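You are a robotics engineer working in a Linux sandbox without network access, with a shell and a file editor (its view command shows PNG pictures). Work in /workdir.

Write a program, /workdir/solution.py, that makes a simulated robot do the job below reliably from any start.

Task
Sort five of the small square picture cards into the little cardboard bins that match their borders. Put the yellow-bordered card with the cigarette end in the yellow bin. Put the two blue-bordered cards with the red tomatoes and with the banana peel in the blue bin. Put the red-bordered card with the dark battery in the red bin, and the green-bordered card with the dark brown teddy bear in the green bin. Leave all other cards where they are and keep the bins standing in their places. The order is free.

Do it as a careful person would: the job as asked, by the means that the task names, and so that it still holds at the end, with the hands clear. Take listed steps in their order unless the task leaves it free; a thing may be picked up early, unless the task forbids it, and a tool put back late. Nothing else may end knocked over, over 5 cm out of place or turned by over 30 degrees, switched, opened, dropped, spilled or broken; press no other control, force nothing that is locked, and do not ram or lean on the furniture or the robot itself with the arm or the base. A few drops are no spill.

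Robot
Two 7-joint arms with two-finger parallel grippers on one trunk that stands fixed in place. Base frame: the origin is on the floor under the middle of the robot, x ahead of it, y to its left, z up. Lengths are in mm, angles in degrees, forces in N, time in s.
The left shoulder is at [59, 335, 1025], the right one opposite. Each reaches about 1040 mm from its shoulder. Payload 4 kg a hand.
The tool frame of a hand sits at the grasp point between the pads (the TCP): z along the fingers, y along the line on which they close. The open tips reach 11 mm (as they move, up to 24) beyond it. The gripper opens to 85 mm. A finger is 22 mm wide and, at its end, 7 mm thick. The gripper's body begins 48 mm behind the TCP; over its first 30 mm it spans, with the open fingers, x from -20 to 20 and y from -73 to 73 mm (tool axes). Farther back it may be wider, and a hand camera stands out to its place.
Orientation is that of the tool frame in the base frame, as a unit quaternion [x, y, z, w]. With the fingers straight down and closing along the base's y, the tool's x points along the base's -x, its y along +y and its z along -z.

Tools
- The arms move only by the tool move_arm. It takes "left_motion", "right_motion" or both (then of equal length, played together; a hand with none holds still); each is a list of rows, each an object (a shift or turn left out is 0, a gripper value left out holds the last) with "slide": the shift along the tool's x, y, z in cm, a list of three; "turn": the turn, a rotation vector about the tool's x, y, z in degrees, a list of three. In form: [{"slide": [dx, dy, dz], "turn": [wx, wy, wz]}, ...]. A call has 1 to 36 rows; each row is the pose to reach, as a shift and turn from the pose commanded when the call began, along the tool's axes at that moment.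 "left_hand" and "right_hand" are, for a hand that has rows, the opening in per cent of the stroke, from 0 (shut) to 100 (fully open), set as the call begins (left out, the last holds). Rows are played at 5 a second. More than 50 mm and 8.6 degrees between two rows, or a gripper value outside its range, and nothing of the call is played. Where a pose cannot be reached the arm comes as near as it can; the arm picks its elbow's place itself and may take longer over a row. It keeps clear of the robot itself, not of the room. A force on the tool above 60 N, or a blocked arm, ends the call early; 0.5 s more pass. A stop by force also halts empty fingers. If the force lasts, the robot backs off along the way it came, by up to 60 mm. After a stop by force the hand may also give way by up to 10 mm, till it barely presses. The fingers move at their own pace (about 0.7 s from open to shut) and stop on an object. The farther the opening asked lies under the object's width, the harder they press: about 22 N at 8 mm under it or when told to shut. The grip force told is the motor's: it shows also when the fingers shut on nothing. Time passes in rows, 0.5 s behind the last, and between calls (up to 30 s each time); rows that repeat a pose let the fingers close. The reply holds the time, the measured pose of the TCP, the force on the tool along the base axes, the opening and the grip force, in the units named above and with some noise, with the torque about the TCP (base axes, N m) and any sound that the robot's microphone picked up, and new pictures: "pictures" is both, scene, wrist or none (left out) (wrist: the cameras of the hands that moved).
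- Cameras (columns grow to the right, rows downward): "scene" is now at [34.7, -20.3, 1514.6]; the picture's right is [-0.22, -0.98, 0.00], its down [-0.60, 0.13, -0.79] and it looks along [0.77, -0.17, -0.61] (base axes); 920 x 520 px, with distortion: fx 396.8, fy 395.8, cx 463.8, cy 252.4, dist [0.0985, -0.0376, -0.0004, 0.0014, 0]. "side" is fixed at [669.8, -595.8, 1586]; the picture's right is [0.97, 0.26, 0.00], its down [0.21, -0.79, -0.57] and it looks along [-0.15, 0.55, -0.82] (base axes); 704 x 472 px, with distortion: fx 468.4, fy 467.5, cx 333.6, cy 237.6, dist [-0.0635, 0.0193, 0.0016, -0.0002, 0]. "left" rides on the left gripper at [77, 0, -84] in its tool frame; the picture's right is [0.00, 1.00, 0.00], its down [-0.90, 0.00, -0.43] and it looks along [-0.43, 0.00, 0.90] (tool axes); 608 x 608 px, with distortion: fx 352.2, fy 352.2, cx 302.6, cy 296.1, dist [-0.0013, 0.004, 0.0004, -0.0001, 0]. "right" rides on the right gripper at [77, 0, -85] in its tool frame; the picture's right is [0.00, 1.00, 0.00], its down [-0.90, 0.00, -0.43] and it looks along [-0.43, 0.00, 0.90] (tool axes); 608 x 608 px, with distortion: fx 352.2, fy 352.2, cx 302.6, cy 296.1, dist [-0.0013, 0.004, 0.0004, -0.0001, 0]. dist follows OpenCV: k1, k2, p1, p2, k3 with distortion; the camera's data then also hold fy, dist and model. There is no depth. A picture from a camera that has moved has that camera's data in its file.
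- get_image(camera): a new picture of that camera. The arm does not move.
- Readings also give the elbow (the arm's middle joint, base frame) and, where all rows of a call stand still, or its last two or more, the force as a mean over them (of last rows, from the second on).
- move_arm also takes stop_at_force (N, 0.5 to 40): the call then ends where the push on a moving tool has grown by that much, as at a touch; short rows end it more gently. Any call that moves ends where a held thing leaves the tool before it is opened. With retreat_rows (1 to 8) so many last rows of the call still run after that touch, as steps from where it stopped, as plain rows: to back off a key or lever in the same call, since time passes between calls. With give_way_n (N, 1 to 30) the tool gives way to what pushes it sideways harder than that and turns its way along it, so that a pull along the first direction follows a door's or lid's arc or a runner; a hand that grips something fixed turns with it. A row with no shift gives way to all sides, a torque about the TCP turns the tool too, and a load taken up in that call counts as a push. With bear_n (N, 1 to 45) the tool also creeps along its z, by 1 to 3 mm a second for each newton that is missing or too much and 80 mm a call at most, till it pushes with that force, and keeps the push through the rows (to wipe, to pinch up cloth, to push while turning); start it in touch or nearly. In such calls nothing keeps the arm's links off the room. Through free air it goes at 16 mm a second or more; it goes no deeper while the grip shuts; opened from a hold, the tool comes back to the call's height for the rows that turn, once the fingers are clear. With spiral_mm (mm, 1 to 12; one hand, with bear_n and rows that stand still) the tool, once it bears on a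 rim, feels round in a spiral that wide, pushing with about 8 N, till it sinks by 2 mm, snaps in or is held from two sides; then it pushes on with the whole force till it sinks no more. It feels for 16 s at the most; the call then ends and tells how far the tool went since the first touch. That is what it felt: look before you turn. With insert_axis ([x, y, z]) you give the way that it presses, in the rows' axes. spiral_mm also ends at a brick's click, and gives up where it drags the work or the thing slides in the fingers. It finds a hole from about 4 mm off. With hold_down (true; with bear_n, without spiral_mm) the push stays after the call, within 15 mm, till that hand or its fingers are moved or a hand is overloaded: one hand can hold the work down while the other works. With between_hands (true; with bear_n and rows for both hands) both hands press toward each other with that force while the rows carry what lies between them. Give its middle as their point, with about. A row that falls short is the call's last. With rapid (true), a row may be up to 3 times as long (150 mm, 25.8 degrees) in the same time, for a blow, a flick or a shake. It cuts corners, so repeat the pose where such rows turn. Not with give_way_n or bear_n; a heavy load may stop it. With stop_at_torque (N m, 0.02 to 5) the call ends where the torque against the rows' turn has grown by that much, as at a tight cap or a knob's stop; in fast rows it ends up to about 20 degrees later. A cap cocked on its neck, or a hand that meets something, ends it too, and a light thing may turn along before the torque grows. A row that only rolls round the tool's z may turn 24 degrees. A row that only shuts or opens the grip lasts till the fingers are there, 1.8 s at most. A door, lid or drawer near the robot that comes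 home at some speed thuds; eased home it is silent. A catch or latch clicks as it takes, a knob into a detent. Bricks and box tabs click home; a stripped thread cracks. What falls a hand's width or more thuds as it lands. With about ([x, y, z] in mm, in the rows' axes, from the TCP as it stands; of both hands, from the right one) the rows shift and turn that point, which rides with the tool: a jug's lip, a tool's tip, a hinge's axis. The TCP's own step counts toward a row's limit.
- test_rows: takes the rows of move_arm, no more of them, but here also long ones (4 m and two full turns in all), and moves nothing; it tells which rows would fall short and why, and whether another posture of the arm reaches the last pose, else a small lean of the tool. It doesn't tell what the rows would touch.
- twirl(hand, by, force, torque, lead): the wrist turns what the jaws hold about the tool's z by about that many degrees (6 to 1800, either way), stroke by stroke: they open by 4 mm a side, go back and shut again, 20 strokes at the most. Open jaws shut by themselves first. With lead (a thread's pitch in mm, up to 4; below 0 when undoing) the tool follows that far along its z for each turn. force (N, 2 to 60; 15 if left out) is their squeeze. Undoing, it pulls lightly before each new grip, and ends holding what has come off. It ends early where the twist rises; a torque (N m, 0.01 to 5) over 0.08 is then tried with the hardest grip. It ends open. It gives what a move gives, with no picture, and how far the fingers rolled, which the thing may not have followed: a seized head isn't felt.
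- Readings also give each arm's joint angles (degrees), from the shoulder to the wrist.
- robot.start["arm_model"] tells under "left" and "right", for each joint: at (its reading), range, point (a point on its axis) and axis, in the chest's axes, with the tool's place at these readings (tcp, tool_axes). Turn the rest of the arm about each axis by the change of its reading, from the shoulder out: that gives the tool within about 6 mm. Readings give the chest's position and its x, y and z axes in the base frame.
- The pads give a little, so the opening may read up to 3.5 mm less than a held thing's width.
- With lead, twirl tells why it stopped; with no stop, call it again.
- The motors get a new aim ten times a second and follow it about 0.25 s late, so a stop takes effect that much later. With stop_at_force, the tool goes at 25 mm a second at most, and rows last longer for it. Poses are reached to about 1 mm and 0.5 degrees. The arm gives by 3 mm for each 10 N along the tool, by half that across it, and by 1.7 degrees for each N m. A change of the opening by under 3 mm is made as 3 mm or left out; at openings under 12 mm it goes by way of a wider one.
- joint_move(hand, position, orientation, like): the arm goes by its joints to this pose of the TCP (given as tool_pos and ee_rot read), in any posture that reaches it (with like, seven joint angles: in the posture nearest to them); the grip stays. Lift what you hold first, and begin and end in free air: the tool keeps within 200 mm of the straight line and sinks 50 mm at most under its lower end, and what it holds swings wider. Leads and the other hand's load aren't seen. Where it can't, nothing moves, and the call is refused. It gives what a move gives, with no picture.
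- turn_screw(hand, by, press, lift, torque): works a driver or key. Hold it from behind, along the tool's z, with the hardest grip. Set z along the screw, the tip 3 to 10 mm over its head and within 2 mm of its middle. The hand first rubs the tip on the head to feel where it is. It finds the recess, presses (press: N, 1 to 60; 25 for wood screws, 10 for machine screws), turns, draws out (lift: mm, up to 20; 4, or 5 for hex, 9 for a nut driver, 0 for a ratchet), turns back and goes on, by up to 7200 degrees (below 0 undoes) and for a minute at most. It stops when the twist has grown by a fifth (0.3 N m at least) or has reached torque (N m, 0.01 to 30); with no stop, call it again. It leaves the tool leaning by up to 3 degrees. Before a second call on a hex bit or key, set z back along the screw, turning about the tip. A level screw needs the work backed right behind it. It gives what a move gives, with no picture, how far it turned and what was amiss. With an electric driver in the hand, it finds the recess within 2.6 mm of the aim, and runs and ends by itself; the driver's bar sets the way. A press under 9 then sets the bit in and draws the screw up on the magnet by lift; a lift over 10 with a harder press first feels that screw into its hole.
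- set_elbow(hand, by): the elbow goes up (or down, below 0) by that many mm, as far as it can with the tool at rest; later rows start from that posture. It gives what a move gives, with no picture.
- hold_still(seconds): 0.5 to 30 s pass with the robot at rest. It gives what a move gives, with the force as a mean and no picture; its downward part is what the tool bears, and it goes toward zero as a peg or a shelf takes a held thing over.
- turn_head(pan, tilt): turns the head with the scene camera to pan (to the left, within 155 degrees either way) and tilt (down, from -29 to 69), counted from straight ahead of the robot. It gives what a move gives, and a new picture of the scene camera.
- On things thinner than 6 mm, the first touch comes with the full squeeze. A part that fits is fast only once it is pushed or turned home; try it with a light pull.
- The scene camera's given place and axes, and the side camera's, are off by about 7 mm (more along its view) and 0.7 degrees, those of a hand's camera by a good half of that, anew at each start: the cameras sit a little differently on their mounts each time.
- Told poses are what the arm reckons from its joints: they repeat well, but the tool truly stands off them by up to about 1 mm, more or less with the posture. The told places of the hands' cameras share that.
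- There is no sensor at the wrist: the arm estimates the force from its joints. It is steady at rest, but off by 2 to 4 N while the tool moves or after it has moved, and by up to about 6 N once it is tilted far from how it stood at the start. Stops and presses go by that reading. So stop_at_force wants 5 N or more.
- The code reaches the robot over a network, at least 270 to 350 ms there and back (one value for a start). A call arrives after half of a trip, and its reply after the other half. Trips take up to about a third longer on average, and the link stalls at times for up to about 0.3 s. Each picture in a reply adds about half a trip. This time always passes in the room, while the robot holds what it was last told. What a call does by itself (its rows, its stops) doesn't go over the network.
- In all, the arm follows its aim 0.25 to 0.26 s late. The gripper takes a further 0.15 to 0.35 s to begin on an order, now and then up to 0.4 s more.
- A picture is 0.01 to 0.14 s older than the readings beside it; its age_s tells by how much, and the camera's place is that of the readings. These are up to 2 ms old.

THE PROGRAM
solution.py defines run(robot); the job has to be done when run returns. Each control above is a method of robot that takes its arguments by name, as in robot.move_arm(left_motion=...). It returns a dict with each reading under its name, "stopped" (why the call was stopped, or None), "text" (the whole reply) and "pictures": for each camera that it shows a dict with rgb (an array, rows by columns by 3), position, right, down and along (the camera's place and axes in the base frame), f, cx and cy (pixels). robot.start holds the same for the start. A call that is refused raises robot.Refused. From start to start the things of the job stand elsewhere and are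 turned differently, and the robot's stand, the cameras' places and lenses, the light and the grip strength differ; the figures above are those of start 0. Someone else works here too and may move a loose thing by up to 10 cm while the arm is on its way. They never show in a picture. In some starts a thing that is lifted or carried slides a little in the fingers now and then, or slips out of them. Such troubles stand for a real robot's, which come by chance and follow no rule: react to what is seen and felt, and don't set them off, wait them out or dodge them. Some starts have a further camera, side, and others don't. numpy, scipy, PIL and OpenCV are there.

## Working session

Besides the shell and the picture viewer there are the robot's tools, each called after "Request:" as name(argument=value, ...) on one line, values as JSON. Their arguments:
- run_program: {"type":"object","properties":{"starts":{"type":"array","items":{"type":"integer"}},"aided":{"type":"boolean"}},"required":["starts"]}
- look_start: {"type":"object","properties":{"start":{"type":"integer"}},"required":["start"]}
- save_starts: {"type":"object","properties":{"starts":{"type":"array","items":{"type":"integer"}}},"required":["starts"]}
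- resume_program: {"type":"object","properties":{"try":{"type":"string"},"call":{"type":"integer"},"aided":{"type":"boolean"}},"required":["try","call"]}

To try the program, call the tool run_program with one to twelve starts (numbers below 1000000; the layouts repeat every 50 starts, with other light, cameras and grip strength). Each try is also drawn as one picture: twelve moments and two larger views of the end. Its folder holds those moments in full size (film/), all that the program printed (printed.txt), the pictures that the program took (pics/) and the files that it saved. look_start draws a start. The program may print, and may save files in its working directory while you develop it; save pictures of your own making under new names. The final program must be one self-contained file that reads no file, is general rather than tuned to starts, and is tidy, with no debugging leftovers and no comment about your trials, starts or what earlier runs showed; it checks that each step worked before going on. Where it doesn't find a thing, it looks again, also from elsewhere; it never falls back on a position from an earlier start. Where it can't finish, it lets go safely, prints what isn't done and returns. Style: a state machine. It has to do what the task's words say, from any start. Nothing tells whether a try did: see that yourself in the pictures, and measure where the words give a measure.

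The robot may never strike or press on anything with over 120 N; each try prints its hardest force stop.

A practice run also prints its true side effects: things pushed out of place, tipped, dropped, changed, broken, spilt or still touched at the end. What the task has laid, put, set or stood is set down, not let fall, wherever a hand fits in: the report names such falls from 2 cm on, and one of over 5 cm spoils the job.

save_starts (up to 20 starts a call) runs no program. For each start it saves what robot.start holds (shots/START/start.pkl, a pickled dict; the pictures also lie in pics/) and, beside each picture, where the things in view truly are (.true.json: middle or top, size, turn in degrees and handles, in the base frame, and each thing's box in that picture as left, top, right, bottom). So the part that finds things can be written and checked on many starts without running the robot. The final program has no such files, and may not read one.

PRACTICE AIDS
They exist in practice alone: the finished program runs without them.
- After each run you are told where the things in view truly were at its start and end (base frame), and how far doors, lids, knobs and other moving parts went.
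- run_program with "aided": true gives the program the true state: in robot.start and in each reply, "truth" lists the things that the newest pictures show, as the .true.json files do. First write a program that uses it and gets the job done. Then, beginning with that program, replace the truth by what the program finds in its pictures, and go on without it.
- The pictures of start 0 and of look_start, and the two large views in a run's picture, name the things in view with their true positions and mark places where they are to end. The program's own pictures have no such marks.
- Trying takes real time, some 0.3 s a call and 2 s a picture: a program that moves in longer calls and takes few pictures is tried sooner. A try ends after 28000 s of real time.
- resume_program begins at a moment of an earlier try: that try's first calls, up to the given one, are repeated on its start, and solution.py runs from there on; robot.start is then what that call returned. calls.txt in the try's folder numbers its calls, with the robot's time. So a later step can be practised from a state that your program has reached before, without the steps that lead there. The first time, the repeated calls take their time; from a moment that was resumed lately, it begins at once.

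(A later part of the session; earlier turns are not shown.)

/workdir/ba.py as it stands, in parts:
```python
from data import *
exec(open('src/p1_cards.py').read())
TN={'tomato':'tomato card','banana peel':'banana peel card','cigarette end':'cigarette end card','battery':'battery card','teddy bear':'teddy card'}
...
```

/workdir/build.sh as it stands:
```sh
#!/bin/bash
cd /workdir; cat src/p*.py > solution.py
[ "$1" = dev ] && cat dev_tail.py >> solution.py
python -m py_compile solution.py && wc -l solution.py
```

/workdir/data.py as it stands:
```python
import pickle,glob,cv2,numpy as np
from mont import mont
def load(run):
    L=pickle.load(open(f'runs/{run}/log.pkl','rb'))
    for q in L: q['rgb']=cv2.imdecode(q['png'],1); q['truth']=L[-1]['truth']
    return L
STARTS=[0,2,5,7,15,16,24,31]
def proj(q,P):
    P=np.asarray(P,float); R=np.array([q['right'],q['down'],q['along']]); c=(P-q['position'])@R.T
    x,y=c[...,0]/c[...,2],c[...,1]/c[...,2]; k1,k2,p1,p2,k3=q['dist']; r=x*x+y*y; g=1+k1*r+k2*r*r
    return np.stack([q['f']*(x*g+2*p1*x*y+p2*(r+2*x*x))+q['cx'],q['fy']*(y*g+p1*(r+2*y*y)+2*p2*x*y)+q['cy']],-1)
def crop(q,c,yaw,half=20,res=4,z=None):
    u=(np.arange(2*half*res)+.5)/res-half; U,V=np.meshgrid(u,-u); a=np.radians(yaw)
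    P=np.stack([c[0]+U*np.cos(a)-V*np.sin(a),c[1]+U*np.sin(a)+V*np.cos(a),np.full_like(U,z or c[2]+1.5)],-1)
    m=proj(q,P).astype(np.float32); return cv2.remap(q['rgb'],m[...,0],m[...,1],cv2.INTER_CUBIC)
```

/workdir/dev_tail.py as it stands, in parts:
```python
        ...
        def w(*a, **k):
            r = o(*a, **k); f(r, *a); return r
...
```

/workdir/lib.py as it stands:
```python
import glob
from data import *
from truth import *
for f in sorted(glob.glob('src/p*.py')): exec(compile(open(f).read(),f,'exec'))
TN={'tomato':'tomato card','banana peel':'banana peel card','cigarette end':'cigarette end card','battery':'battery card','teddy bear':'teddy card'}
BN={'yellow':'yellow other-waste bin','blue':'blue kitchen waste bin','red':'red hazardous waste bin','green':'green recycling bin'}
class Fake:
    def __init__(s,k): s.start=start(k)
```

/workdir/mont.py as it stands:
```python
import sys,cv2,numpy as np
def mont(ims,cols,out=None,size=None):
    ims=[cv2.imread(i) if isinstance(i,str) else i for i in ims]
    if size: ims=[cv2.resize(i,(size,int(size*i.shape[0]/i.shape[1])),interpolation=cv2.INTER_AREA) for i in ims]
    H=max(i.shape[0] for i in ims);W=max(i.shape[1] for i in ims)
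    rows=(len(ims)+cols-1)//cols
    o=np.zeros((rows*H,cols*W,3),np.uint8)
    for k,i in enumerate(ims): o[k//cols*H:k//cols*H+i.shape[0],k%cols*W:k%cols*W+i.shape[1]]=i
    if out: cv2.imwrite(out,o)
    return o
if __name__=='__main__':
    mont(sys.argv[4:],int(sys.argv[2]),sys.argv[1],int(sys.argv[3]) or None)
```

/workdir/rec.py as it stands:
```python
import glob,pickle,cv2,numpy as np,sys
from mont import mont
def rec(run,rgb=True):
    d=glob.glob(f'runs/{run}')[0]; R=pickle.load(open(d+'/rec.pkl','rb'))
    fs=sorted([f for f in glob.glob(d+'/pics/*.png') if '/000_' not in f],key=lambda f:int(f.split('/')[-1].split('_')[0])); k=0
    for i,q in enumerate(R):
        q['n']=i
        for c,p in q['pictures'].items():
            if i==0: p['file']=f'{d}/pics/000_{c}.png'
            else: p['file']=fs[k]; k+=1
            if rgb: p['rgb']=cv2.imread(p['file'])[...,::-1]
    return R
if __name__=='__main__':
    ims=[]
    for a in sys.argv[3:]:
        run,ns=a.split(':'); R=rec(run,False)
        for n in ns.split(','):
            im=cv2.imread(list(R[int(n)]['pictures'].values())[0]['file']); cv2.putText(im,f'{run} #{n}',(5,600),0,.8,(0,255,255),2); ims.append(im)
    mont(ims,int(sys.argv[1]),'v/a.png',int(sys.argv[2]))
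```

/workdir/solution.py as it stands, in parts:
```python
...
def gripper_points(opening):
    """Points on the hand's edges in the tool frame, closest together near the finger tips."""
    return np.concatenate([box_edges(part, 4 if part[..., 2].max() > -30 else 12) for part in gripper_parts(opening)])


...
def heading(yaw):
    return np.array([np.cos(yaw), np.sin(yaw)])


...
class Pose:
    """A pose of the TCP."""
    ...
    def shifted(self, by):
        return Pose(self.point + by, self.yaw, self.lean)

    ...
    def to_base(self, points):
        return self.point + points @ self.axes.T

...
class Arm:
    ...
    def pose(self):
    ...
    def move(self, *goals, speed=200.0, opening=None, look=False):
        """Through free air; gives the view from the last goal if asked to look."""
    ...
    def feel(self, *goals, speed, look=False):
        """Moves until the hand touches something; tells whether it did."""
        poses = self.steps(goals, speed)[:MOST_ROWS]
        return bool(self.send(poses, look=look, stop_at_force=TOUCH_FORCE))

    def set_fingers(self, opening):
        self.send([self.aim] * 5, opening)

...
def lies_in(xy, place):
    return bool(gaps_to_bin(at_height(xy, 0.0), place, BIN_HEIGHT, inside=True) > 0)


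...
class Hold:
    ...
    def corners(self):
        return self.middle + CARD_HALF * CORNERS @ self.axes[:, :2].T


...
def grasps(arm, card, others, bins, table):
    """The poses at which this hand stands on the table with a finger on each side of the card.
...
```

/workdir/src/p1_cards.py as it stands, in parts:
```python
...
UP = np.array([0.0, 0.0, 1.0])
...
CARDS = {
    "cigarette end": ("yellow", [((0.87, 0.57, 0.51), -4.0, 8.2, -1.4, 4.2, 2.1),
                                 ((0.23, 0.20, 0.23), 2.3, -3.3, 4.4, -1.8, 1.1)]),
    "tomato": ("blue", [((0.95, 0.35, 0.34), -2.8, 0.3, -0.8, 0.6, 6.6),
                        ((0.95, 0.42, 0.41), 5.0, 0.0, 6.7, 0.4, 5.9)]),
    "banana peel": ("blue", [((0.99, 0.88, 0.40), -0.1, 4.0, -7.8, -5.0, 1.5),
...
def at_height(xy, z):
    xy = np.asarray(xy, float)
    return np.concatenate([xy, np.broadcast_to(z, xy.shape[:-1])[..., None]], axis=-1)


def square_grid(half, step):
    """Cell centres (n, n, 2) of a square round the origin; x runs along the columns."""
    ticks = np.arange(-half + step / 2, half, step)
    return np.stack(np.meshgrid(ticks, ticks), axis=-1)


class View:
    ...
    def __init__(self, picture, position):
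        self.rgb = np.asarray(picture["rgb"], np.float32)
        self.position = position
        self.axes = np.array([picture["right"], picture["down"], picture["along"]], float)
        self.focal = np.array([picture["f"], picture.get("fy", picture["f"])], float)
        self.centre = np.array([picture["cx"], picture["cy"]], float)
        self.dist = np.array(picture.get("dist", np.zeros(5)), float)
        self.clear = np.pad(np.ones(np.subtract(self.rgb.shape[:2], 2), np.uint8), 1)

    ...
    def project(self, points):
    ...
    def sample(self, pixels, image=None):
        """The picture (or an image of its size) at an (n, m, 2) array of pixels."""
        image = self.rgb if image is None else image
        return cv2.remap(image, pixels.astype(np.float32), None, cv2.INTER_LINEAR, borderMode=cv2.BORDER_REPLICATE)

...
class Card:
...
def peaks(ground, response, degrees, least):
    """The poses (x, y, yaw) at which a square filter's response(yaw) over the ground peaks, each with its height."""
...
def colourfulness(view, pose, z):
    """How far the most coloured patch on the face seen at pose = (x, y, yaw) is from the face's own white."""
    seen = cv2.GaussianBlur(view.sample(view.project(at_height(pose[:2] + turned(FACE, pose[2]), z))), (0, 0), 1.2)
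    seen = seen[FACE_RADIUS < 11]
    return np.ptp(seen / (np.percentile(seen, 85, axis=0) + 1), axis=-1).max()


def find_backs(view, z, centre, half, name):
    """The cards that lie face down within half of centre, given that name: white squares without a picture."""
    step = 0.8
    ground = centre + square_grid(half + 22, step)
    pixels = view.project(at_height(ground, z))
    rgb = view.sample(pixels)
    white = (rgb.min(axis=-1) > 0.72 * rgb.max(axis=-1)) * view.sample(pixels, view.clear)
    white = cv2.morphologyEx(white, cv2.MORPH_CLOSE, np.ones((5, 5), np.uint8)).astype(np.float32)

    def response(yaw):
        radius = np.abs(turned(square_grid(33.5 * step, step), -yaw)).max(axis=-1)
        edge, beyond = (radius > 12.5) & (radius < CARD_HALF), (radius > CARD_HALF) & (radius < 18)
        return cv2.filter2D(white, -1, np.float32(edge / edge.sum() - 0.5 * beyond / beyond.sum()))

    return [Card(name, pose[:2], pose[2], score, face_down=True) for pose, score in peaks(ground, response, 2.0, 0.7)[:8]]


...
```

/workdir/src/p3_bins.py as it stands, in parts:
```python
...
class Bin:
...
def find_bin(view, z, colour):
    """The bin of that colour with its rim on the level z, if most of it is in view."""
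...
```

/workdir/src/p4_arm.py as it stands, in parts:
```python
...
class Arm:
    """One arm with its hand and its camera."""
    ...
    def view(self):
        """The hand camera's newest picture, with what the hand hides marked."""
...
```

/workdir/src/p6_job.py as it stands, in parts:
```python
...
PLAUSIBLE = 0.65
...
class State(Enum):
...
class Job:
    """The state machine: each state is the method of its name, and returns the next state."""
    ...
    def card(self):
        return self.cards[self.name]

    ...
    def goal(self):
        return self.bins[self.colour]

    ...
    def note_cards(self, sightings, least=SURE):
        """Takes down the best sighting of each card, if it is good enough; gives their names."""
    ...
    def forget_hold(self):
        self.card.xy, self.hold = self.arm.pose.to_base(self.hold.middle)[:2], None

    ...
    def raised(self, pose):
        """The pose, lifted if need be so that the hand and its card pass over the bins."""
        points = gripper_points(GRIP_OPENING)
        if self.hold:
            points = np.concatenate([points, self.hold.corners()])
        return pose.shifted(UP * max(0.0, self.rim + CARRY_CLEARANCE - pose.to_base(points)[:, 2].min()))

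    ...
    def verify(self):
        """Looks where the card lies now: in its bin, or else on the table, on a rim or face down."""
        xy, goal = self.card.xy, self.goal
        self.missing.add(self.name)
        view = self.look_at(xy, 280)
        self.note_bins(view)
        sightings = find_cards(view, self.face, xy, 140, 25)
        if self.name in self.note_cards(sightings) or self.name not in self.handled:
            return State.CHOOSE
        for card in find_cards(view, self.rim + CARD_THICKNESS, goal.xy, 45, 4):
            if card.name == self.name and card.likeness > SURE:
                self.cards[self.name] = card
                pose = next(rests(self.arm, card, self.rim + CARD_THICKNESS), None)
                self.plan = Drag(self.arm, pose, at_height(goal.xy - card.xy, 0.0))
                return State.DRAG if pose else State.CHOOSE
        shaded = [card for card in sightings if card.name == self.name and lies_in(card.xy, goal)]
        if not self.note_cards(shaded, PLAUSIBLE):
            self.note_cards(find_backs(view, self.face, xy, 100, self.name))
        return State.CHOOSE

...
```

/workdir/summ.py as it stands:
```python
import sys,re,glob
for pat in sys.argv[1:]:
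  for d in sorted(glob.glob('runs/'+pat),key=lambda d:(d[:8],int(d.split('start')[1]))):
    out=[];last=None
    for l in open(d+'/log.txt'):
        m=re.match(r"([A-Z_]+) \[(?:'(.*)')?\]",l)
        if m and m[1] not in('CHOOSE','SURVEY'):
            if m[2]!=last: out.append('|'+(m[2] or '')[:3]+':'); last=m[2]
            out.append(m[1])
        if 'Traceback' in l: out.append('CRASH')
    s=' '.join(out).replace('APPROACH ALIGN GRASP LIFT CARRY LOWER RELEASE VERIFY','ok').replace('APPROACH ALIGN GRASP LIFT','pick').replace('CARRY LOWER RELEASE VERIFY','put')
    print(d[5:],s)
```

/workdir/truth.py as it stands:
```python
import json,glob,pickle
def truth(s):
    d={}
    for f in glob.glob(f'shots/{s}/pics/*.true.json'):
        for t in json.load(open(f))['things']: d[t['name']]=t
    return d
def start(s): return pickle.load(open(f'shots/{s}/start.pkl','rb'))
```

```bash
cd /workdir && python - <<'E'
p='src/p1_cards.py'; s=open(p).read()
s=s.replace('''    return [Card(name, pose[:2], pose[2], score, face_down=True) for pose, score in peaks(ground, response, 2.0, 0.7)[:8]]
''','''    return [Card(name, pose[:2], pose[2], score, face_down=True) for pose, score in peaks(ground, response, 2.0, 0.7)[:12]
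            if colourfulness(view, pose, z) < 0.16]
''')
open(p,'w').write(s)
p='src/p6_job.py'; s=open(p).read()
s=s.replace('''        shaded = [card for card in sightings if card.name == self.name and lies_in(card.xy, goal)]
        if not self.note_cards(shaded, PLAUSIBLE):
            self.note_cards(find_backs(view, self.face, xy, 100, self.name))
''','''        backs = find_backs(view, self.face, xy, 100, self.name)
        shaded = [card for card in sightings + backs if card.name == self.name and lies_in(card.xy, goal)]
        if not self.note_cards(shaded, PLAUSIBLE):
            self.note_cards(backs)
''')
open(p,'w').write(s)
E
cat > exp_flip.py <<'E'

FL=set(); _carry=Job.carry; _pg=plan_grasp; LEANS=GRASP_LEANS
def plan_grasp(arms, card, goal, failed, others, bins, table):
    global GRASP_LEANS
    if card.name not in FL:
        GRASP_LEANS=(60,); o=[g for a in arms for g in grasps(a,card,others,bins,table)]; GRASP_LEANS=LEANS
        if o: return min(o,key=lambda g:g.cost)
        FL.add(card.name)
    return _pg(arms, card, goal, failed, others, bins, table)
def carry(self):
    if self.name in FL: return _carry(self)
    FL.add(self.name); arm=self.arm; yaw=arm.sign*np.pi/2
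    def at(lean):
        q=Pose(np.zeros(3),yaw,np.radians(lean)*heading(yaw))
        pts=q.to_base(np.concatenate([gripper_points(35),self.hold.corners()]))
        return q.shifted(at_height(np.array([610,arm.sign*470])-q.to_base(self.hold.middle)[:2], self.table+8-pts[:,2].min()))
    arm.move(self.raised(at(20)).shifted(30*UP)); q=at(-46); arm.move(self.raised(q)); arm.feel(q,speed=25); self.forget_hold(); arm.set_fingers(45)
    return State.VERIFY
Job.carry=carry
E
./build.sh && cat exp_flip.py dev_tail.py >> solution.py
```

```text
1263 solution.py
```

Request:
run_program(starts=[0,9], aided=true)

```text
start 0: the program ran to its end; ended at 681 s after 209 calls; force stops 0; side effects: none; picture: runs/010_start0/film.png
truly, at the start (base frame, mm): cigarette end card middle [552.0, -166.0, 761.0], turned -10.0 degrees; yellow other-waste bin middle [651.0, 29.0, 785.0], turned -165.0 degrees; tomato card middle [590.0, 199.0, 761.0], turned 94.0 degrees; blue kitchen waste bin middle [721.0, 289.0, 785.0], turned 19.0 degrees; battery card middle [634.0, -169.0, 761.0], turned -68.0 degrees; red hazardous waste bin middle [793.0, -98.0, 785.0], turned -179.0 degrees; teddy card middle [746.0, -354.0, 761.0], turned 92.0 degrees; green recycling bin middle [722.0, -215.0, 785.0], turned -172.0 degrees; banana peel card middle [729.0, 31.0, 761.0], turned -23.0 degrees
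truly, at the end (base frame, mm): cigarette end card middle [652.0, 29.0, 763.0], turned 107.0 degrees; yellow other-waste bin middle [651.0, 29.0, 785.0], turned -165.0 degrees; tomato card middle [720.0, 288.0, 763.0], turned -160.0 degrees; blue kitchen waste bin middle [721.0, 289.0, 785.0], turned 19.0 degrees; battery card middle [792.0, -96.0, 763.0], turned -178.0 degrees; red hazardous waste bin middle [793.0, -98.0, 785.0], turned -179.0 degrees; teddy card middle [721.0, -216.0, 763.0], turned 8.0 degrees; green recycling bin middle [722.0, -215.0, 785.0], turned -172.0 degrees; banana peel card middle [720.0, 285.0, 766.0], turned 19.0 degrees
Not done: the cigarette end card was not seen in the yellow bin.
Not done: the battery card was not seen in the red bin.
calls 209 t 680.6

start 9: the program ran to its end; ended at 785 s after 224 calls; force stops 0; side effects: none; picture: runs/010_start9/film.png
truly, at the start (base frame, mm): cigarette end card middle [626.0, -155.0, 761.0], turned -150.0 degrees; yellow other-waste bin middle [817.0, -65.0, 785.0], turned -6.0 degrees; tomato card middle [732.0, 337.0, 761.0], turned 4.0 degrees; blue kitchen waste bin middle [838.0, 386.0, 785.0], turned -14.0 degrees; battery card middle [750.0, -88.0, 761.0], turned -86.0 degrees; red hazardous waste bin middle [667.0, 29.0, 785.0], turned 113.0 degrees; teddy card middle [671.0, -396.0, 761.0], turned 141.0 degrees; green recycling bin middle [703.0, -212.0, 785.0], turned -150.0 degrees; banana peel card middle [754.0, 270.0, 761.0], turned -173.0 degrees
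truly, at the end (base frame, mm): cigarette end card middle [816.0, -65.0, 763.0], turned -87.0 degrees; yellow other-waste bin middle [817.0, -65.0, 785.0], turned -6.0 degrees; tomato card middle [836.0, 385.0, 763.0], turned -104.0 degrees; blue kitchen waste bin middle [838.0, 386.0, 785.0], turned -14.0 degrees; battery card middle [672.0, 27.0, 763.0], turned -64.0 degrees; red hazardous waste bin middle [667.0, 29.0, 785.0], turned 113.0 degrees; teddy card middle [704.0, -212.0, 763.0], turned 111.0 degrees; green recycling bin middle [703.0, -212.0, 785.0], turned -150.0 degrees; banana peel card middle [836.0, 385.0, 766.0], turned 77.0 degrees
Not done: the cigarette end card was not seen in the yellow bin.
Not done: the battery card was not seen in the red bin.
calls 224 t 784.9
```

```bash
cd /workdir && python summ.py '010_*'; for s in 0 9; do grep -B4 "backs" runs/010_start$s/log.txt | grep -E "backs|PIC" | sed -E 's/ t[0-9].*//' | tr '\n' ' ' | sed 's/np.float32//g; s/  */ /g'; echo; done
```

```text
010_start0 |cig: pick CARRY VERIFY ok SEARCH |tom: pick CARRY VERIFY ok |ban: ok |bat: pick CARRY VERIFY ok SEARCH |ted: pick CARRY VERIFY APPROACH ALIGN VERIFY ok |bat: SEARCH |cig: SEARCH |: FINISH
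010_start9 |cig: pick CARRY VERIFY APPROACH ALIGN VERIFY ok SEARCH |tom: pick CARRY VERIFY ok |ban: pick CARRY VERIFY ok |bat: pick CARRY VERIFY ok SEARCH |ted: pick CARRY VERIFY ok |bat: SEARCH |cig: SEARCH |: FINISH
 #19 backs [((0.92), [609.4, -483.1], 0, [-0.6, -0.1]), ((0.92), [609.4, -482.3], 0, [-0.6, 0.7])] #20 backs [((0.92), [610.2, -483.1], 2, [0.2, -0.1])] #22 backs [((0.89), [609.8, -483.5], 0, [-0.2, -0.5]), ((0.89), [610.6, -483.5], 0, [0.6, -0.5]), ((0.89), [609.8, -482.7], 0, [-0.2, 0.3])] #31 backs [] #68 backs [((0.94), [607.2, 481.5], 2, [0.2, -0.5])] #69 backs [((0.95), [607.2, 482.3], 2, [0.2, 0.3])] #71 backs [((0.93), [607.6, 481.1], 2, [0.6, -0.9])] #80 backs [((0.92), [720.6, 287.7], 20, [0.6, -0.3]), ((0.92), [720.6, 288.5], 20, [0.6, 0.5])] #105 backs [((0.92), [610.1, -485.0], 0, [0.1, -0.0]), ((0.92), [610.1, -484.2], 0, [0.1, 0.8]), ((0.92), [610.9, -484.2], 0, [0.9, 0.8])] #106 backs [((0.91), [610.1, -484.2], 0, [0.1, 0.8]), ((0.91), [610.9, -484.2], 0, [0.9, 0.8])] #108 backs [((0.92), [611.3, -485.4], 0, [1.3, -0.4]), ((0.92), [610.5, -484.6], 0, [0.5, 0.4]), ((0.92), [611.3, -484.6], 0, [1.3, 0.4])] backs [] #149 backs [((0.94), [609.8, -481.9], 88, [0.8, 1.1])] #150 backs [((0.95), [609.8, -482.7], 88, [0.8, 0.3])] #152 backs [] #154 backs [((0.91), [610.6, -386.7], 88, [0.6, 0.3]), ((0.91), [611.4, -386.7], 88, [1.4, 0.3])] #155 backs [((0.94), [610.6, -386.7], 88, [0.6, 0.3]), ((0.73), [516.2, -365.1], 0, [-93.8, 21.9])] #157 backs [((0.93), [610.2, -387.1], 88, [0.2, -0.1]), ((0.93), [611.0, -387.1], 88, [1.0, -0.1])] backs [((0.94), [720.4, -215.8], 8, [-0.6, 0.2])] 
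 #19 backs [((0.88), [610.4, -485.3], 88, [0.4, -1.3]), ((0.88), [610.4, -484.5], 88, [0.4, -0.5])] #20 backs [((0.88), [611.2, -484.5], 88, [1.2, -0.5])] #22 backs [] #24 backs [((0.91), [616.0, -535.7], 88, [1.0, 0.3])] #25 backs [((0.88), [616.8, -535.7], 88, [1.8, 0.3]), ((0.7), [512.8, -374.1], 44, [-102.2, 161.9])] #27 backs [((0.93), [615.6, -536.1], 88, [0.6, -0.1])] backs [] #69 backs [((0.94), [610.4, 484.0], 0, [0.4, -1.0]), ((0.94), [611.2, 484.0], 0, [1.2, -1.0]), ((0.94), [610.4, 484.8], 0, [0.4, -0.2])] #70 backs [((0.94), [610.4, 483.2], 0, [0.4, -1.8]), ((0.94), [610.4, 484.0], 0, [0.4, -1.0]), ((0.94), [611.2, 484.0], 0, [1.2, -1.0]), ((0.74), [497.6, 323.2], 44, [-112.4, -161.8])] #72 backs [((0.92), [610.8, 484.4], 0, [0.8, -0.6]), ((0.92), [611.6, 484.4], 0, [1.6, -0.6])] #81 backs [((0.94), [836.6, 384.1], 76, [0.6, -0.9])] #93 backs [((0.94), [610.3, 483.4], 88, [0.3, -0.6])] #94 backs [((0.94), [610.3, 483.4], 88, [0.3, -0.6]), ((0.73), [497.5, 321.8], 44, [-112.5, -162.2])] #96 backs [((0.94), [610.7, 483.8], 88, [0.7, -0.2])] #105 backs [((0.9), [836.3, 384.3], 76, [0.3, -0.7])] #118 backs [((0.88), [611.0, -486.1], 88, [1.0, -0.1])] #119 backs [((0.89), [611.0, -486.1], 2, [1.0, -0.1])] #121 backs [((0.91), [609.8, -486.5], 0, [-0.2, -0.5]), ((0.91), [610.6, -486.5], 0, [0.6, -0.5]), ((0.91), [609.8, -485.7], 0, [-0.2, 0.3]), ((0.91), [610.6, -485.7], 0, [0.6, 0.3]), ((0.91), [611.4, -485.7], 0, [1.4, 0.3])] backs [((0.72), [568.4, 44.7], 0, [-103.6, 17.7])] #167 backs [((0.92), [610.6, 483.0], 88, [0.6, -1.0])] #168 backs [((0.92), [611.4, 483.0], 88, [1.4, -1.0]), ((0.72), [497.8, 321.4], 44, [-112.2, -162.6])] #170 backs [((0.92), [609.4, 484.2], 0, [-0.6, 0.2]), ((0.92), [610.2, 484.2], 0, [0.2, 0.2])] #179 backs [((0.92), [703.3, -212.7],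 20, [-0.7, -0.7])] 
```

```bash
cd /workdir && python - <<'E'
from lib import *
from rec import rec
ims=[]
for run in ('010_start0','010_start9'):
  R=rec(run)
  class F: start=R[0]
  for i,q in enumerate(R):
    if i and q['state'][0]=='VERIFY' and q['pictures'] and any(R[i-k]['state'][0]=='RELEASE' for k in (1,2)):
        a=Arm(F,q['args']['side']); a.reply=q; a.mount=q['args']['mount']; n=q['state'][1]; t=q['TR'][TN[n]]; v=a.view()
        im=v.sample(v.project(at_height(np.array(t['centre'][:2])+square_grid(55,.4),764.)))
        c=np.percentile(im[110:165,110:165].reshape(-1,3),70,axis=0); print(run,i,n,c,(c.min()/c.max()).round(2))
        ims.append(im[...,::-1].astype(np.uint8))
mont(ims,5,'v/a.png',275)
E
```

```text
010_start0 31 cigarette end [152.38046 135.66328 120.78438] 0.79
010_start0 80 tomato [132.47266 129.3125  131.37813] 0.98
010_start0 92 banana peel [144.87851 136.15195 143.79727] 0.94
010_start0 117 battery [151.43672 121.55469 118.13145] 0.78
010_start0 166 teddy bear [138.5      139.52031  127.151566] 0.91
010_start9 36 cigarette end [158.84375 140.36954 124.65312] 0.78
010_start9 81 tomato [145.93672 140.56017 141.21153] 0.96
010_start9 105 banana peel [159.28438 154.      154.8125 ] 0.97
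010_start9 130 battery [153.65     125.427345 119.84609 ] 0.78
010_start9 179 teddy bear [123.41875 124.76953 113.45742] 0.91
```

View /workdir/v/a.png

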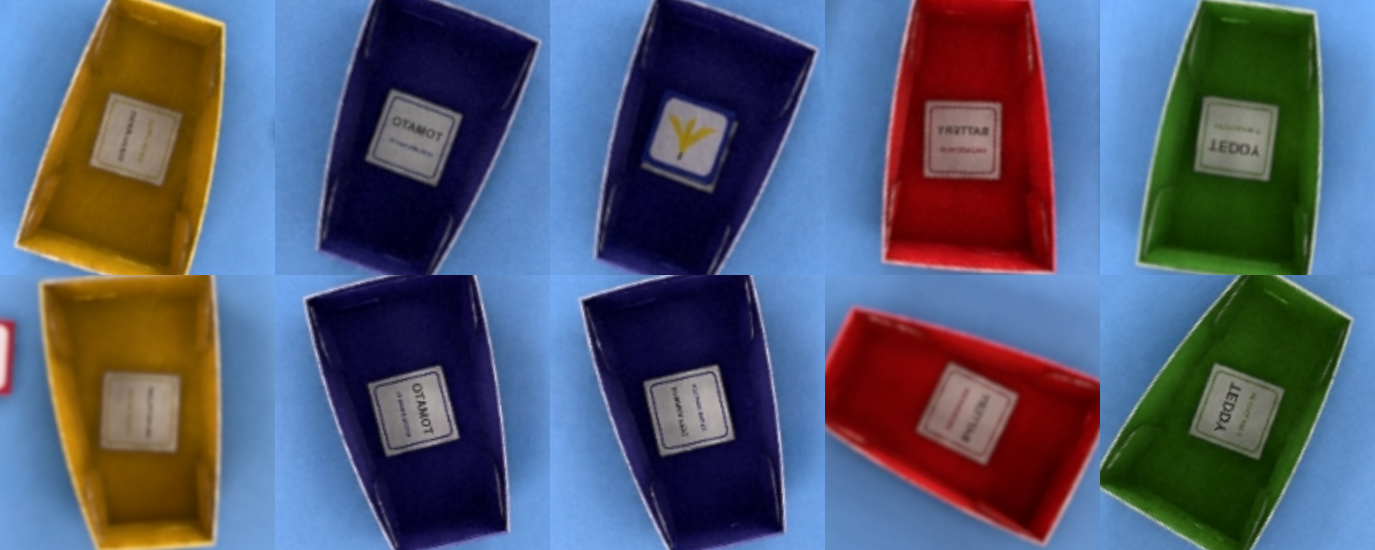

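```bash
cd /workdir && python - <<'E'
p='src/p1_cards.py'; s=open(p).read()
s=s.replace("def find_backs(view, z, centre, half, name):","def find_backs(view, z, centre, half, name, whiteness=0.72):")
s=s.replace("rgb.min(axis=-1) > 0.72 * rgb.max","rgb.min(axis=-1) > whiteness * rgb.max")
open(p,'w').write(s)
p='src/p6_job.py'; s=open(p).read()
s=s.replace('''        backs = find_backs(view, self.face, xy, 100, self.name)
        shaded = [card for card in sightings + backs if card.name == self.name and lies_in(card.xy, goal)]
        if not self.note_cards(shaded, PLAUSIBLE):
            self.note_cards(backs)
''','''        sightings += find_backs(view, self.face, goal.xy, 20, self.name, whiteness=0.45)
        shaded = [card for card in sightings if card.name == self.name and lies_in(card.xy, goal)]
        if not self.note_cards(shaded, PLAUSIBLE):
            self.note_cards(find_backs(view, self.face, xy, 100, self.name))
''')
open(p,'w').write(s)
E
python - <<'E'
from lib import *
from rec import rec
for run in ('010_start0','010_start9'):
  R=rec(run)
  class F: start=R[0]
  fp=0;tot=0
  for i,q in enumerate(R):
    if i and q['pictures'] and q['state'][0] in('VERIFY','APPROACH'):
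        a=Arm(F,q['args']['side']); a.reply=q; a.mount=q['args']['mount']; n=q['state'][1]; t=q['TR'][TN[n]]; v=a.view()
        for c in BN:
            u=q['TR'][BN[c]]; b=Bin(np.array(u['centre'][:2]),np.radians(u['yaw'])); b=find_bin(v,810.,c) or b
            r=[k for k in find_backs(v,762.7,b.xy,20,n,.45) if lies_in(k.xy,b)]; tot+=1
            there=[k for k,w in q['TR'].items() if 'card' in k and w['tilt']>150 and np.linalg.norm(b.xy-w['centre'][:2])<30]
            if r and not there: print('FP',run,i,c,r[0])
            if any(R[i-k]['state'][0]=='RELEASE' for k in (1,2)) and c==CARDS[n][0]: print(run,i,n,r and round(float(r[0].likeness),2))
E
./build.sh dev
```

```text
010_start0 31 cigarette end 0.94
1314 solution.pyTraceback (most recent call last):
  File "<stdin>", line 13, in <module>
KeyError: 'tilt'
```

Request:
run_program(starts=[10,11,12,13,14,15,22,39], aided=true)

```text
start 10: the program ran to its end; ended at 254 s after 73 calls; force stops 0; side effects: none; picture: runs/011_start10/film.png
truly, at the start (base frame, mm): cigarette end card middle [615.0, 106.0, 761.0], turned -49.0 degrees; yellow other-waste bin middle [844.0, 72.0, 785.0], turned 129.0 degrees; tomato card middle [647.0, 252.0, 761.0], turned -94.0 degrees; blue kitchen waste bin middle [718.0, 375.0, 785.0], turned 9.0 degrees; battery card middle [635.0, 29.0, 761.0], turned 93.0 degrees; red hazardous waste bin middle [782.0, -41.0, 785.0], turned -74.0 degrees; teddy card middle [688.0, -196.0, 761.0], turned -64.0 degrees; green recycling bin middle [780.0, -287.0, 785.0], turned -27.0 degrees; banana peel card middle [706.0, 110.0, 761.0], turned -176.0 degrees
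truly, at the end (base frame, mm): cigarette end card middle [844.0, 76.0, 763.0], turned -42.0 degrees; yellow other-waste bin middle [844.0, 72.0, 785.0], turned 129.0 degrees; tomato card middle [717.0, 374.0, 763.0], turned -81.0 degrees; blue kitchen waste bin middle [718.0, 375.0, 785.0], turned 9.0 degrees; battery card middle [783.0, -39.0, 763.0], turned -172.0 degrees; red hazardous waste bin middle [782.0, -41.0, 785.0], turned -74.0 degrees; teddy card middle [781.0, -286.0, 763.0], turned -117.0 degrees; green recycling bin middle [780.0, -287.0, 785.0], turned -27.0 degrees; banana peel card middle [718.0, 375.0, 766.0], turned -171.0 degrees
LOWER was cut short: the fingers are empty
The tomato card slipped out of the fingers.
VERIFY was cut short: stopped in row 1 (left hand): the held thing left the tool; the commanded pose is now the measured one
calls 73 t 253.7

start 11: the program ran to its end; ended at 268 s after 78 calls; force stops 0; side effects: none; picture: runs/011_start11/film.png
truly, at the start (base frame, mm): cigarette end card middle [596.0, -64.0, 761.0], turned -33.0 degrees; yellow other-waste bin middle [789.0, 257.0, 785.0], turned 180.0 degrees; tomato card middle [573.0, 210.0, 761.0], turned 139.0 degrees; blue kitchen waste bin middle [614.0, 327.0, 785.0], turned 40.0 degrees; battery card middle [578.0, 66.0, 761.0], turned 99.0 degrees; red hazardous waste bin middle [716.0, -104.0, 785.0], turned 18.0 degrees; teddy card middle [548.0, -356.0, 761.0], turned -57.0 degrees; green recycling bin middle [738.0, -443.0, 785.0], turned 105.0 degrees; banana peel card middle [636.0, 190.0, 761.0], turned 168.0 degrees
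truly, at the end (base frame, mm): cigarette end card middle [791.0, 256.0, 763.0], turned 0.0 degrees; yellow other-waste bin middle [789.0, 257.0, 785.0], turned 180.0 degrees; tomato card middle [614.0, 327.0, 763.0], turned -141.0 degrees; blue kitchen waste bin middle [614.0, 327.0, 785.0], turned 40.0 degrees; battery card middle [715.0, -104.0, 763.0], turned 110.0 degrees; red hazardous waste bin middle [716.0, -104.0, 785.0], turned 18.0 degrees; teddy card middle [740.0, -442.0, 763.0], turned -166.0 degrees; green recycling bin middle [738.0, -443.0, 785.0], turned 105.0 degrees; banana peel card middle [614.0, 327.0, 766.0], turned -50.0 degrees
calls 78 t 267.4

start 12: the program ran to its end; ended at 245 s after 70 calls; force stops 0; side effects: none; picture: runs/011_start12/film.png
truly, at the start (base frame, mm): cigarette end card middle [735.0, -16.0, 761.0], turned 91.0 degrees; yellow other-waste bin middle [801.0, -79.0, 785.0], turned -175.0 degrees; tomato card middle [658.0, -42.0, 761.0], turned -146.0 degrees; blue kitchen waste bin middle [647.0, 191.0, 785.0], turned 169.0 degrees; battery card middle [739.0, -200.0, 761.0], turned -147.0 degrees; red hazardous waste bin middle [628.0, -164.0, 785.0], turned 48.0 degrees; teddy card middle [827.0, -184.0, 761.0], turned -71.0 degrees; green recycling bin middle [788.0, -295.0, 785.0], turned 136.0 degrees; banana peel card middle [858.0, 44.0, 761.0], turned 27.0 degrees
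truly, at the end (base frame, mm): cigarette end card middle [799.0, -70.0, 763.0], turned 95.0 degrees; yellow other-waste bin middle [801.0, -79.0, 785.0], turned -175.0 degrees; tomato card middle [648.0, 194.0, 763.0], turned -101.0 degrees; blue kitchen waste bin middle [647.0, 191.0, 785.0], turned 169.0 degrees; battery card middle [629.0, -168.0, 763.0], turned -131.0 degrees; red hazardous waste bin middle [628.0, -164.0, 785.0], turned 48.0 degrees; teddy card middle [786.0, -294.0, 763.0], turned -134.0 degrees; green recycling bin middle [788.0, -295.0, 785.0], turned 136.0 degrees; banana peel card middle [643.0, 192.0, 766.0], turned -2.0 degrees
calls 70 t 245.1

start 13: the program ran to its end; ended at 357 s after 99 calls; force stops 0; side effects: none; picture: runs/011_start13/film.png
truly, at the start (base frame, mm): cigarette end card middle [850.0, -11.0, 761.0], turned -21.0 degrees; yellow other-waste bin middle [825.0, 120.0, 785.0], turned -90.0 degrees; tomato card middle [607.0, 311.0, 761.0], turned -155.0 degrees; blue kitchen waste bin middle [781.0, 217.0, 785.0], turned 51.0 degrees; battery card middle [663.0, -51.0, 761.0], turned 36.0 degrees; red hazardous waste bin middle [760.0, -4.0, 785.0], turned 144.0 degrees; teddy card middle [801.0, -245.0, 761.0], turned 28.0 degrees; green recycling bin middle [716.0, -139.0, 785.0], turned 107.0 degrees; banana peel card middle [743.0, 378.0, 761.0], turned 58.0 degrees
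truly, at the end (base frame, mm): cigarette end card middle [824.0, 123.0, 763.0], turned -169.0 degrees; yellow other-waste bin middle [825.0, 120.0, 785.0], turned -90.0 degrees; tomato card middle [783.0, 215.0, 763.0], turned -128.0 degrees; blue kitchen waste bin middle [781.0, 217.0, 785.0], turned 51.0 degrees; battery card middle [764.0, 3.0, 763.0], turned 54.0 degrees; red hazardous waste bin middle [760.0, -4.0, 785.0], turned 143.0 degrees; teddy card middle [721.0, -138.0, 763.0], turned 107.0 degrees; green recycling bin middle [716.0, -139.0, 785.0], turned 107.0 degrees; banana peel card middle [781.0, 217.0, 766.0], turned 142.0 degrees
CARRY was cut short: stopped in row 6 (left hand): the held thing left the tool; the commanded pose is now the measured one
The cigarette end card slipped out of the fingers.
CARRY was cut short: stopped in row 13 (left hand): the held thing left the tool; the commanded pose is now the measured one
The cigarette end card slipped out of the fingers.
LOWER was cut short: the fingers are empty
The cigarette end card slipped out of the fingers.
LIFT was cut short: stopped in row 6 (right hand): the held thing left the tool; the commanded pose is now the measured one
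The teddy bear card slipped out of the fingers.
calls 99 t 357.2

start 14: the program ran to its end; ended at 284 s after 75 calls; force stops 0; side effects: none; picture: runs/011_start14/film.png
truly, at the start (base frame, mm): cigarette end card middle [657.0, -29.0, 761.0], turned 40.0 degrees; yellow other-waste bin middle [632.0, 121.0, 785.0], turned 90.0 degrees; tomato card middle [701.0, 421.0, 761.0], turned -173.0 degrees; blue kitchen waste bin middle [816.0, 16.0, 785.0], turned 86.0 degrees; battery card middle [752.0, 129.0, 761.0], turned 54.0 degrees; red hazardous waste bin middle [787.0, -94.0, 785.0], turned -55.0 degrees; teddy card middle [637.0, -119.0, 761.0], turned -49.0 degrees; green recycling bin middle [835.0, -401.0, 785.0], turned 118.0 degrees; banana peel card middle [836.0, 284.0, 761.0], turned -92.0 degrees
truly, at the end (base frame, mm): cigarette end card middle [631.0, 120.0, 763.0], turned 179.0 degrees; yellow other-waste bin middle [632.0, 121.0, 785.0], turned 90.0 degrees; tomato card middle [818.0, 22.0, 763.0], turned 97.0 degrees; blue kitchen waste bin middle [816.0, 16.0, 785.0], turned 86.0 degrees; battery card middle [782.0, -90.0, 763.0], turned -55.0 degrees; red hazardous waste bin middle [787.0, -94.0, 785.0], turned -55.0 degrees; teddy card middle [835.0, -401.0, 763.0], turned -144.0 degrees; green recycling bin middle [835.0, -401.0, 785.0], turned 118.0 degrees; banana peel card middle [819.0, 19.0, 766.0], turned -173.0 degrees
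calls 75 t 284.1

start 15: the program ran to its end; ended at 460 s after 130 calls; force stops 0; side effects: none; picture: runs/011_start15/film.png
truly, at the start (base frame, mm): cigarette end card middle [789.0, -135.0, 761.0], turned 40.0 degrees; yellow other-waste bin middle [918.0, -8.0, 785.0], turned -179.0 degrees; tomato card middle [697.0, 248.0, 761.0], turned -120.0 degrees; blue kitchen waste bin middle [756.0, -19.0, 785.0], turned 18.0 degrees; battery card middle [806.0, -354.0, 761.0], turned 48.0 degrees; red hazardous waste bin middle [874.0, -122.0, 785.0], turned -90.0 degrees; teddy card middle [705.0, -135.0, 761.0], turned 166.0 degrees; green recycling bin middle [858.0, -276.0, 785.0], turned -130.0 degrees; banana peel card middle [683.0, 146.0, 761.0], turned -10.0 degrees
truly, at the end (base frame, mm): cigarette end card middle [920.0, -3.0, 763.0], turned 90.0 degrees; yellow other-waste bin middle [918.0, -8.0, 785.0], turned -179.0 degrees; tomato card middle [756.0, -20.0, 763.0], turned -79.0 degrees; blue kitchen waste bin middle [756.0, -19.0, 785.0], turned 18.0 degrees; battery card middle [891.0, -129.0, 776.0], turned 75.0 degrees; red hazardous waste bin middle [874.0, -122.0, 785.0], turned -90.0 degrees; teddy card middle [854.0, -275.0, 763.0], turned -138.0 degrees; green recycling bin middle [858.0, -276.0, 785.0], turned -130.0 degrees; banana peel card middle [756.0, -29.0, 766.0], turned -72.0 degrees
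LOWER was cut short: the fingers are empty
The battery card slipped out of the fingers.
LIFT was cut short: stopped in row 6 (right hand): the held thing left the tool; the commanded pose is now the measured one
The teddy bear card slipped out of the fingers.
Not done: the battery card was not seen in the red bin.
calls 130 t 459.7

start 22: the program ran to its end; ended at 281 s after 75 calls; force stops 0; side effects: none; picture: runs/011_start22/film.png
truly, at the start (base frame, mm): cigarette end card middle [683.0, 266.0, 761.0], turned 127.0 degrees; yellow other-waste bin middle [693.0, -69.0, 785.0], turned 92.0 degrees; tomato card middle [649.0, 39.0, 761.0], turned 47.0 degrees; blue kitchen waste bin middle [910.0, 94.0, 785.0], turned -167.0 degrees; battery card middle [846.0, -266.0, 761.0], turned -20.0 degrees; red hazardous waste bin middle [794.0, 77.0, 785.0], turned 162.0 degrees; teddy card middle [677.0, -354.0, 761.0], turned 101.0 degrees; green recycling bin middle [858.0, -141.0, 785.0], turned 132.0 degrees; banana peel card middle [704.0, 342.0, 761.0], turned 26.0 degrees
truly, at the end (base frame, mm): cigarette end card middle [699.0, -67.0, 763.0], turned 8.0 degrees; yellow other-waste bin middle [693.0, -69.0, 785.0], turned 92.0 degrees; tomato card middle [908.0, 96.0, 763.0], turned 102.0 degrees; blue kitchen waste bin middle [910.0, 94.0, 785.0], turned -167.0 degrees; battery card middle [788.0, 84.0, 763.0], turned -11.0 degrees; red hazardous waste bin middle [794.0, 77.0, 785.0], turned 162.0 degrees; teddy card middle [855.0, -139.0, 763.0], turned 50.0 degrees; green recycling bin middle [858.0, -141.0, 785.0], turned 132.0 degrees; banana peel card middle [909.0, 94.0, 766.0], turned 13.0 degrees
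calls 75 t 280.5

start 39: the program ran to its end; ended at 318 s after 85 calls; force stops 0; side effects: none; picture: runs/011_start39/film.png
truly, at the start (base frame, mm): cigarette end card middle [681.0, 284.0, 761.0], turned 77.0 degrees; yellow other-waste bin middle [910.0, 194.0, 785.0], turned -14.0 degrees; tomato card middle [667.0, 239.0, 761.0], turned 5.0 degrees; blue kitchen waste bin middle [876.0, 389.0, 785.0], turned 114.0 degrees; battery card middle [729.0, 118.0, 761.0], turned -93.0 degrees; red hazardous waste bin middle [868.0, 10.0, 785.0], turned 105.0 degrees; teddy card middle [648.0, -20.0, 761.0], turned 2.0 degrees; green recycling bin middle [864.0, -248.0, 785.0], turned 98.0 degrees; banana peel card middle [761.0, 160.0, 761.0], turned -131.0 degrees
truly, at the end (base frame, mm): cigarette end card middle [907.0, 194.0, 763.0], turned -14.0 degrees; yellow other-waste bin middle [910.0, 194.0, 785.0], turned -14.0 degrees; tomato card middle [874.0, 394.0, 763.0], turned -56.0 degrees; blue kitchen waste bin middle [876.0, 389.0, 785.0], turned 114.0 degrees; battery card middle [867.0, 12.0, 763.0], turned -156.0 degrees; red hazardous waste bin middle [868.0, 10.0, 785.0], turned 105.0 degrees; teddy card middle [867.0, -242.0, 763.0], turned -73.0 degrees; green recycling bin middle [864.0, -248.0, 785.0], turned 98.0 degrees; banana peel card middle [874.0, 395.0, 766.0], turned -148.0 degrees
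CARRY was cut short: stopped in row 17 (left hand): the held thing left the tool; the commanded pose is now the measured one
The cigarette end card slipped out of the fingers.
LIFT was cut short: stopped in row 6 (left hand): the held thing left the tool; the commanded pose is now the measured one
The battery card slipped out of the fingers.
calls 85 t 317.7
```

```bash
cd /workdir; python summ.py '011_*'; grep -B12 -A14 "^RECOVER \['batt" runs/011_start15/log.txt | cut -c1-200; echo ......; grep -B6 -A12 "^RECOVER" runs/011_start10/log.txt | cut -c1-220
```

```text
011_start10 |cig: ok |tom: APPROACH ALIGN VERIFY pick CARRY LOWER RECOVER VERIFY RECOVER SEARCH |ban: ok |bat: ok |ted: ok |: FINISH
011_start11 |cig: ok |tom: ok |ban: APPROACH ALIGN GRASP VERIFY ok |bat: ok |ted: ok |: FINISH
011_start12 |cig: ok |tom: ok |ban: ok |bat: ok |ted: ok |: FINISH
011_start13 |cig: pick CARRY RECOVER VERIFY pick CARRY RECOVER VERIFY APPROACH DRAG VERIFY pick CARRY LOWER RECOVER VERIFY |tom: ok |ban: ok |bat: ok |ted: pick RECOVER VERIFY ok |: FINISH
011_start14 |cig: APPROACH ALIGN VERIFY ok |tom: ok |ban: ok |bat: ok |ted: ok |: FINISH
011_start15 |cig: SEARCH ok |tom: ok |ban: ok |bat: pick CARRY LOWER RECOVER VERIFY SEARCH |ted: pick RECOVER VERIFY ok |bat: SEARCH |: FINISH
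011_start22 |cig: ok |tom: APPROACH ALIGN VERIFY ok |ban: ok |bat: ok |ted: ok |: FINISH
011_start39 |cig: pick CARRY RECOVER VERIFY ok |tom: ok |ban: ok |bat: pick RECOVER VERIFY ok |ted: ok |: FINISH
     route [[778.6, -256.5], [870.7, -173.8]]
      TRUTH battery card [805.0, -353.0, 827.0] -> [880.0, -173.0, 838.0] 59.0 37
   #59 t216.7 r n11 [870.7, -173.8, 865.9] yaw 72 lean [20.4, 5.2] err [-0.3, 0.4, -0.6] 0.4 op 30.0 25.0 F 2.1 PIC 
     hold [-3.8, 0.0, 29.1] 44.9 -> ([-3.5, 0.0, 29.5], 44.9) 0
     bin red [875.1, -121.0] 270 [1.1, 1.0]
LOWER ['battery']
      TRUTH battery card [880.0, -173.0, 838.0] -> [879.0, -120.0, 839.0] 59.0 37
   #60 t219.5 r n4 [870.0, -120.1, 866.2] yaw 72 lean [21.3, 5.5] err [-0.5, 0.1, -0.5] 0.3 op 30.0 25.0 F 1.5 PIC 
     hold [-3.5, 0.0, 29.5] 44.9 -> ([-3.5, 0.0, 29.5], 44.9) 0
     rim [0.75 0.83]
      TRUTH battery card [879.0, -120.0, 839.0] -> [891.0, -129.0, 776.0] 75.0 61
   #61 t222.2 r n13 [870.0, -120.1, 807.9] yaw 72 lean [20.3, 5.2] err [-0.4, -0.7, 35.6] 0.7 op 24.9 0.1 F 1.8  stopped in row 6 (right hand): the held thing left the tool; the commanded pose is now 
RECOVER ['battery']
VERIFY ['battery']
   #62 t223.4 r n2 [869.6, -120.8, 856.2] yaw 72 lean [21.0, 5.2] err [-0.3, 0.8, -0.4] 0.2 op 24.9 0.0 F 1.9  
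   #63 t226.2 r n10 [825.0, -132.1, 938.9] yaw 14 lean [19.4, 4.9] err [0.1, -0.1, -0.4] 0.3 op 24.9 0.1 F 1.6 PIC 
     bin blue [757.8, -20.8] 17 [1.8, -1.8]
     bin yellow [920.8, -9.7] 181 [2.8, -1.7]
     bin red [875.8, -122.1] 270 [1.8, -0.1]
     bin green [858.0, -279.1] 230 [-0.0, -3.1]
     cards [('ban', 0.97, [0.3, 0.5]), ('cig', 0.9, [3.0, -1.5]), ('ban', 0.69, [235.3, -239.6]), ('bat', 0.63, [136.0, -69.5])]
     cards []
     backs [(np.float32(0.72), [915.1, -79.4], 0, [24.1, 49.6]), (np.float32(0.72), [915.9, -79.4], 0, [24.9, 49.6]), (np.float32(0.72), [916.7, -79.4], 0, [25.7, 49.6])]
     backs []
CHOOSE ['battery']
SEARCH ['battery']
   #64 t228.7 r n3 [811.5, -135.3, 997.4] yaw 14 lean [21.3, 5.4] err [0.2, 0.1, 0.1] 0.2 op 24.9 0.0 F 1.6 PIC 
......
   #32 t120.7 l n7 [665.1, 365.8, 849.8] yaw 9 lean [0.0, 0.0] err [-0.3, 0.6, -0.3] 0.3 op 30.1 14.7 F 1.6 PIC 
     hold [0.2, 0.0, 22.3] 0.0 -> ([-0.3, 0.0, 22.3], 0.0) 0
     bin blue [717.4, 374.2] 9 [-0.6, -0.8]
LOWER ['tomato']
      TRUTH tomato card [665.0, 367.0, 828.0] -> [717.0, 374.0, 821.0] -81.0 0
   #33 t122.9 l n4 [717.4, 374.2, 849.8] yaw 9 lean [0.0, 0.0] err [-0.9, -0.5, -1.3] 0.3 op 29.1 0.0 F 2.0 PIC 
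RECOVER ['tomato']
VERIFY ['tomato']
      TRUTH tomato card [717.0, 374.0, 821.0] -> [717.0, 374.0, 763.0] -81.0 0
   #34 t124.0 l n4 [664.4, 371.8, 944.8] yaw 4 lean [14.0, 0.9] err [50.2, 2.5, -91.5] 14.4 op 25.3 0.0 F 1.7 PIC stopped in row 1 (left hand): the held thing left the tool; the commanded pose is now the measured one
RECOVER ['tomato']
CHOOSE ['tomato']
SEARCH ['tomato']
   #35 t126.0 l n5 [665.7, 372.4, 1004.8] yaw 4 lean [14.0, 0.9] err [-0.6, 0.2, -0.7] 0.3 op 25.6 0.1 F 1.1 PIC 
     bin blue [717.4, 373.9] 9 [-0.6, -1.1]
     cards [('tom', 0.97, [-0.2, -1.0])]
CHOOSE ['tomato']
   plan ('left', 0, 0, 0) 0.4 True
APPROACH ['banana peel']
   #36 t130.7 l n8 [656.8, 128.3, 944.8] yaw -19 lean [13.2, -4.5] err [0.1, 0.7, 0.1] 0.3 op 39.7 0.0 F 2.0 PIC 
     cards [('bat', 0.97, [-0.2, -0.7]), ('ban', 0.97, [-0.3, -0.3])]
   plan ('left', 0, 0, 0) 0.4 True
ALIGN ['banana peel']
```

```bash
cd /workdir && python rec.py 3 608 011_start15:60,63,64; grep -A22 "^RECOVER" runs/011_start13/log.txt | grep -E "TRUTH|route" | cut -c1-160 | head -12; grep -B9 -A4 "^GRASP \['ban" runs/011_start11/log.txt | cut -c1-220 | head -16
```

```text
      TRUTH cracked cup card [975.0, -95.0, 762.0] -> [977.0, -95.0, 762.0] -89.0 0
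      TRUTH light bulb card [940.0, -165.0, 762.0] -> [942.0, -165.0, 762.0] -57.0 0
      TRUTH printed play mat [1150.0, 50.0, 760.0] -> [1152.0, 50.0, 760.0] None None
      TRUTH toothbrush card [1035.0, -155.0, 762.0] -> [1037.0, -155.0, 762.0] -99.0 0
      TRUTH bottle card [985.0, -235.0, 762.0] -> [987.0, -235.0, 762.0] -119.0 0
      TRUTH tin can card [1100.0, -220.0, 762.0] -> [1102.0, -220.0, 762.0] -113.0 0
      TRUTH cigarette end card [863.0, 182.0, 761.0] -> [871.0, 223.0, 761.0] -53.0 180
      TRUTH teddy card [798.0, -246.0, 762.0] -> [798.0, -245.0, 828.0] 27.0 0
   #33 t123.7 l n5 [585.6, 201.4, 943.5] yaw -14 lean [13.6, -3.3] err [-0.0, 0.5, 0.8] 0.2 op 39.3 0.0 F 0.7 PIC 
     bin blue [614.0, 325.5] 40 [0.0, -1.5]
     cards [('ban', 0.98, [-0.1, -1.2]), ('tom', 0.97, [-0.0, -0.4]), ('bat', 0.97, [-0.2, -1.4])]
   plan ('left', 0, 0, 0) 0.1 True
   cpu 1.6
ALIGN ['banana peel']
   #34 t127.3 l n4 [635.9, 188.8, 850.2] yaw -11 lean [0.0, 0.0] err [0.6, 0.1, 1.0] 0.1 op 39.3 0.0 F 0.7  
   #35 t130.6 l n12 [635.9, 188.8, 796.9] yaw -11 lean [0.0, 0.0] err [0.3, -0.3, 0.2] 0.2 op 39.3 0.1 F 1.4 PIC 
     cards [('ban', 0.95, [-0.1, -0.9])]
GRASP ['banana peel']
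   #36 t134.4 l n17 [635.9, 189.1, 770.9] yaw -11 lean [0.0, 0.0] err [0.2, 0.4, 12.1] 0.2 op 39.3 0.1 F 0.9  stopped in row 13 (left hand): the force on the tool changed by as much as was asked; the commanded pose now l
   #37 t136.5 l n5 [636.1, 189.5, 783.0] yaw -11 lean [-0.0, -0.1] err [1.0, -0.8, 4.5] 0.4 op 23.6 0.1 F 0.6  stopped in row 3 (left hand): the held thing left the tool; the commanded pose is now the measured one
   #38 t139.0 l n5 [637.1, 188.7, 787.5] yaw -11 lean [0.3, -0.0] err [0.1, -0.1, 0.1] 0.0 op 39.6 0.1 F 0.9  
VERIFY ['banana peel']
--
APPROACH ['banana peel']
```

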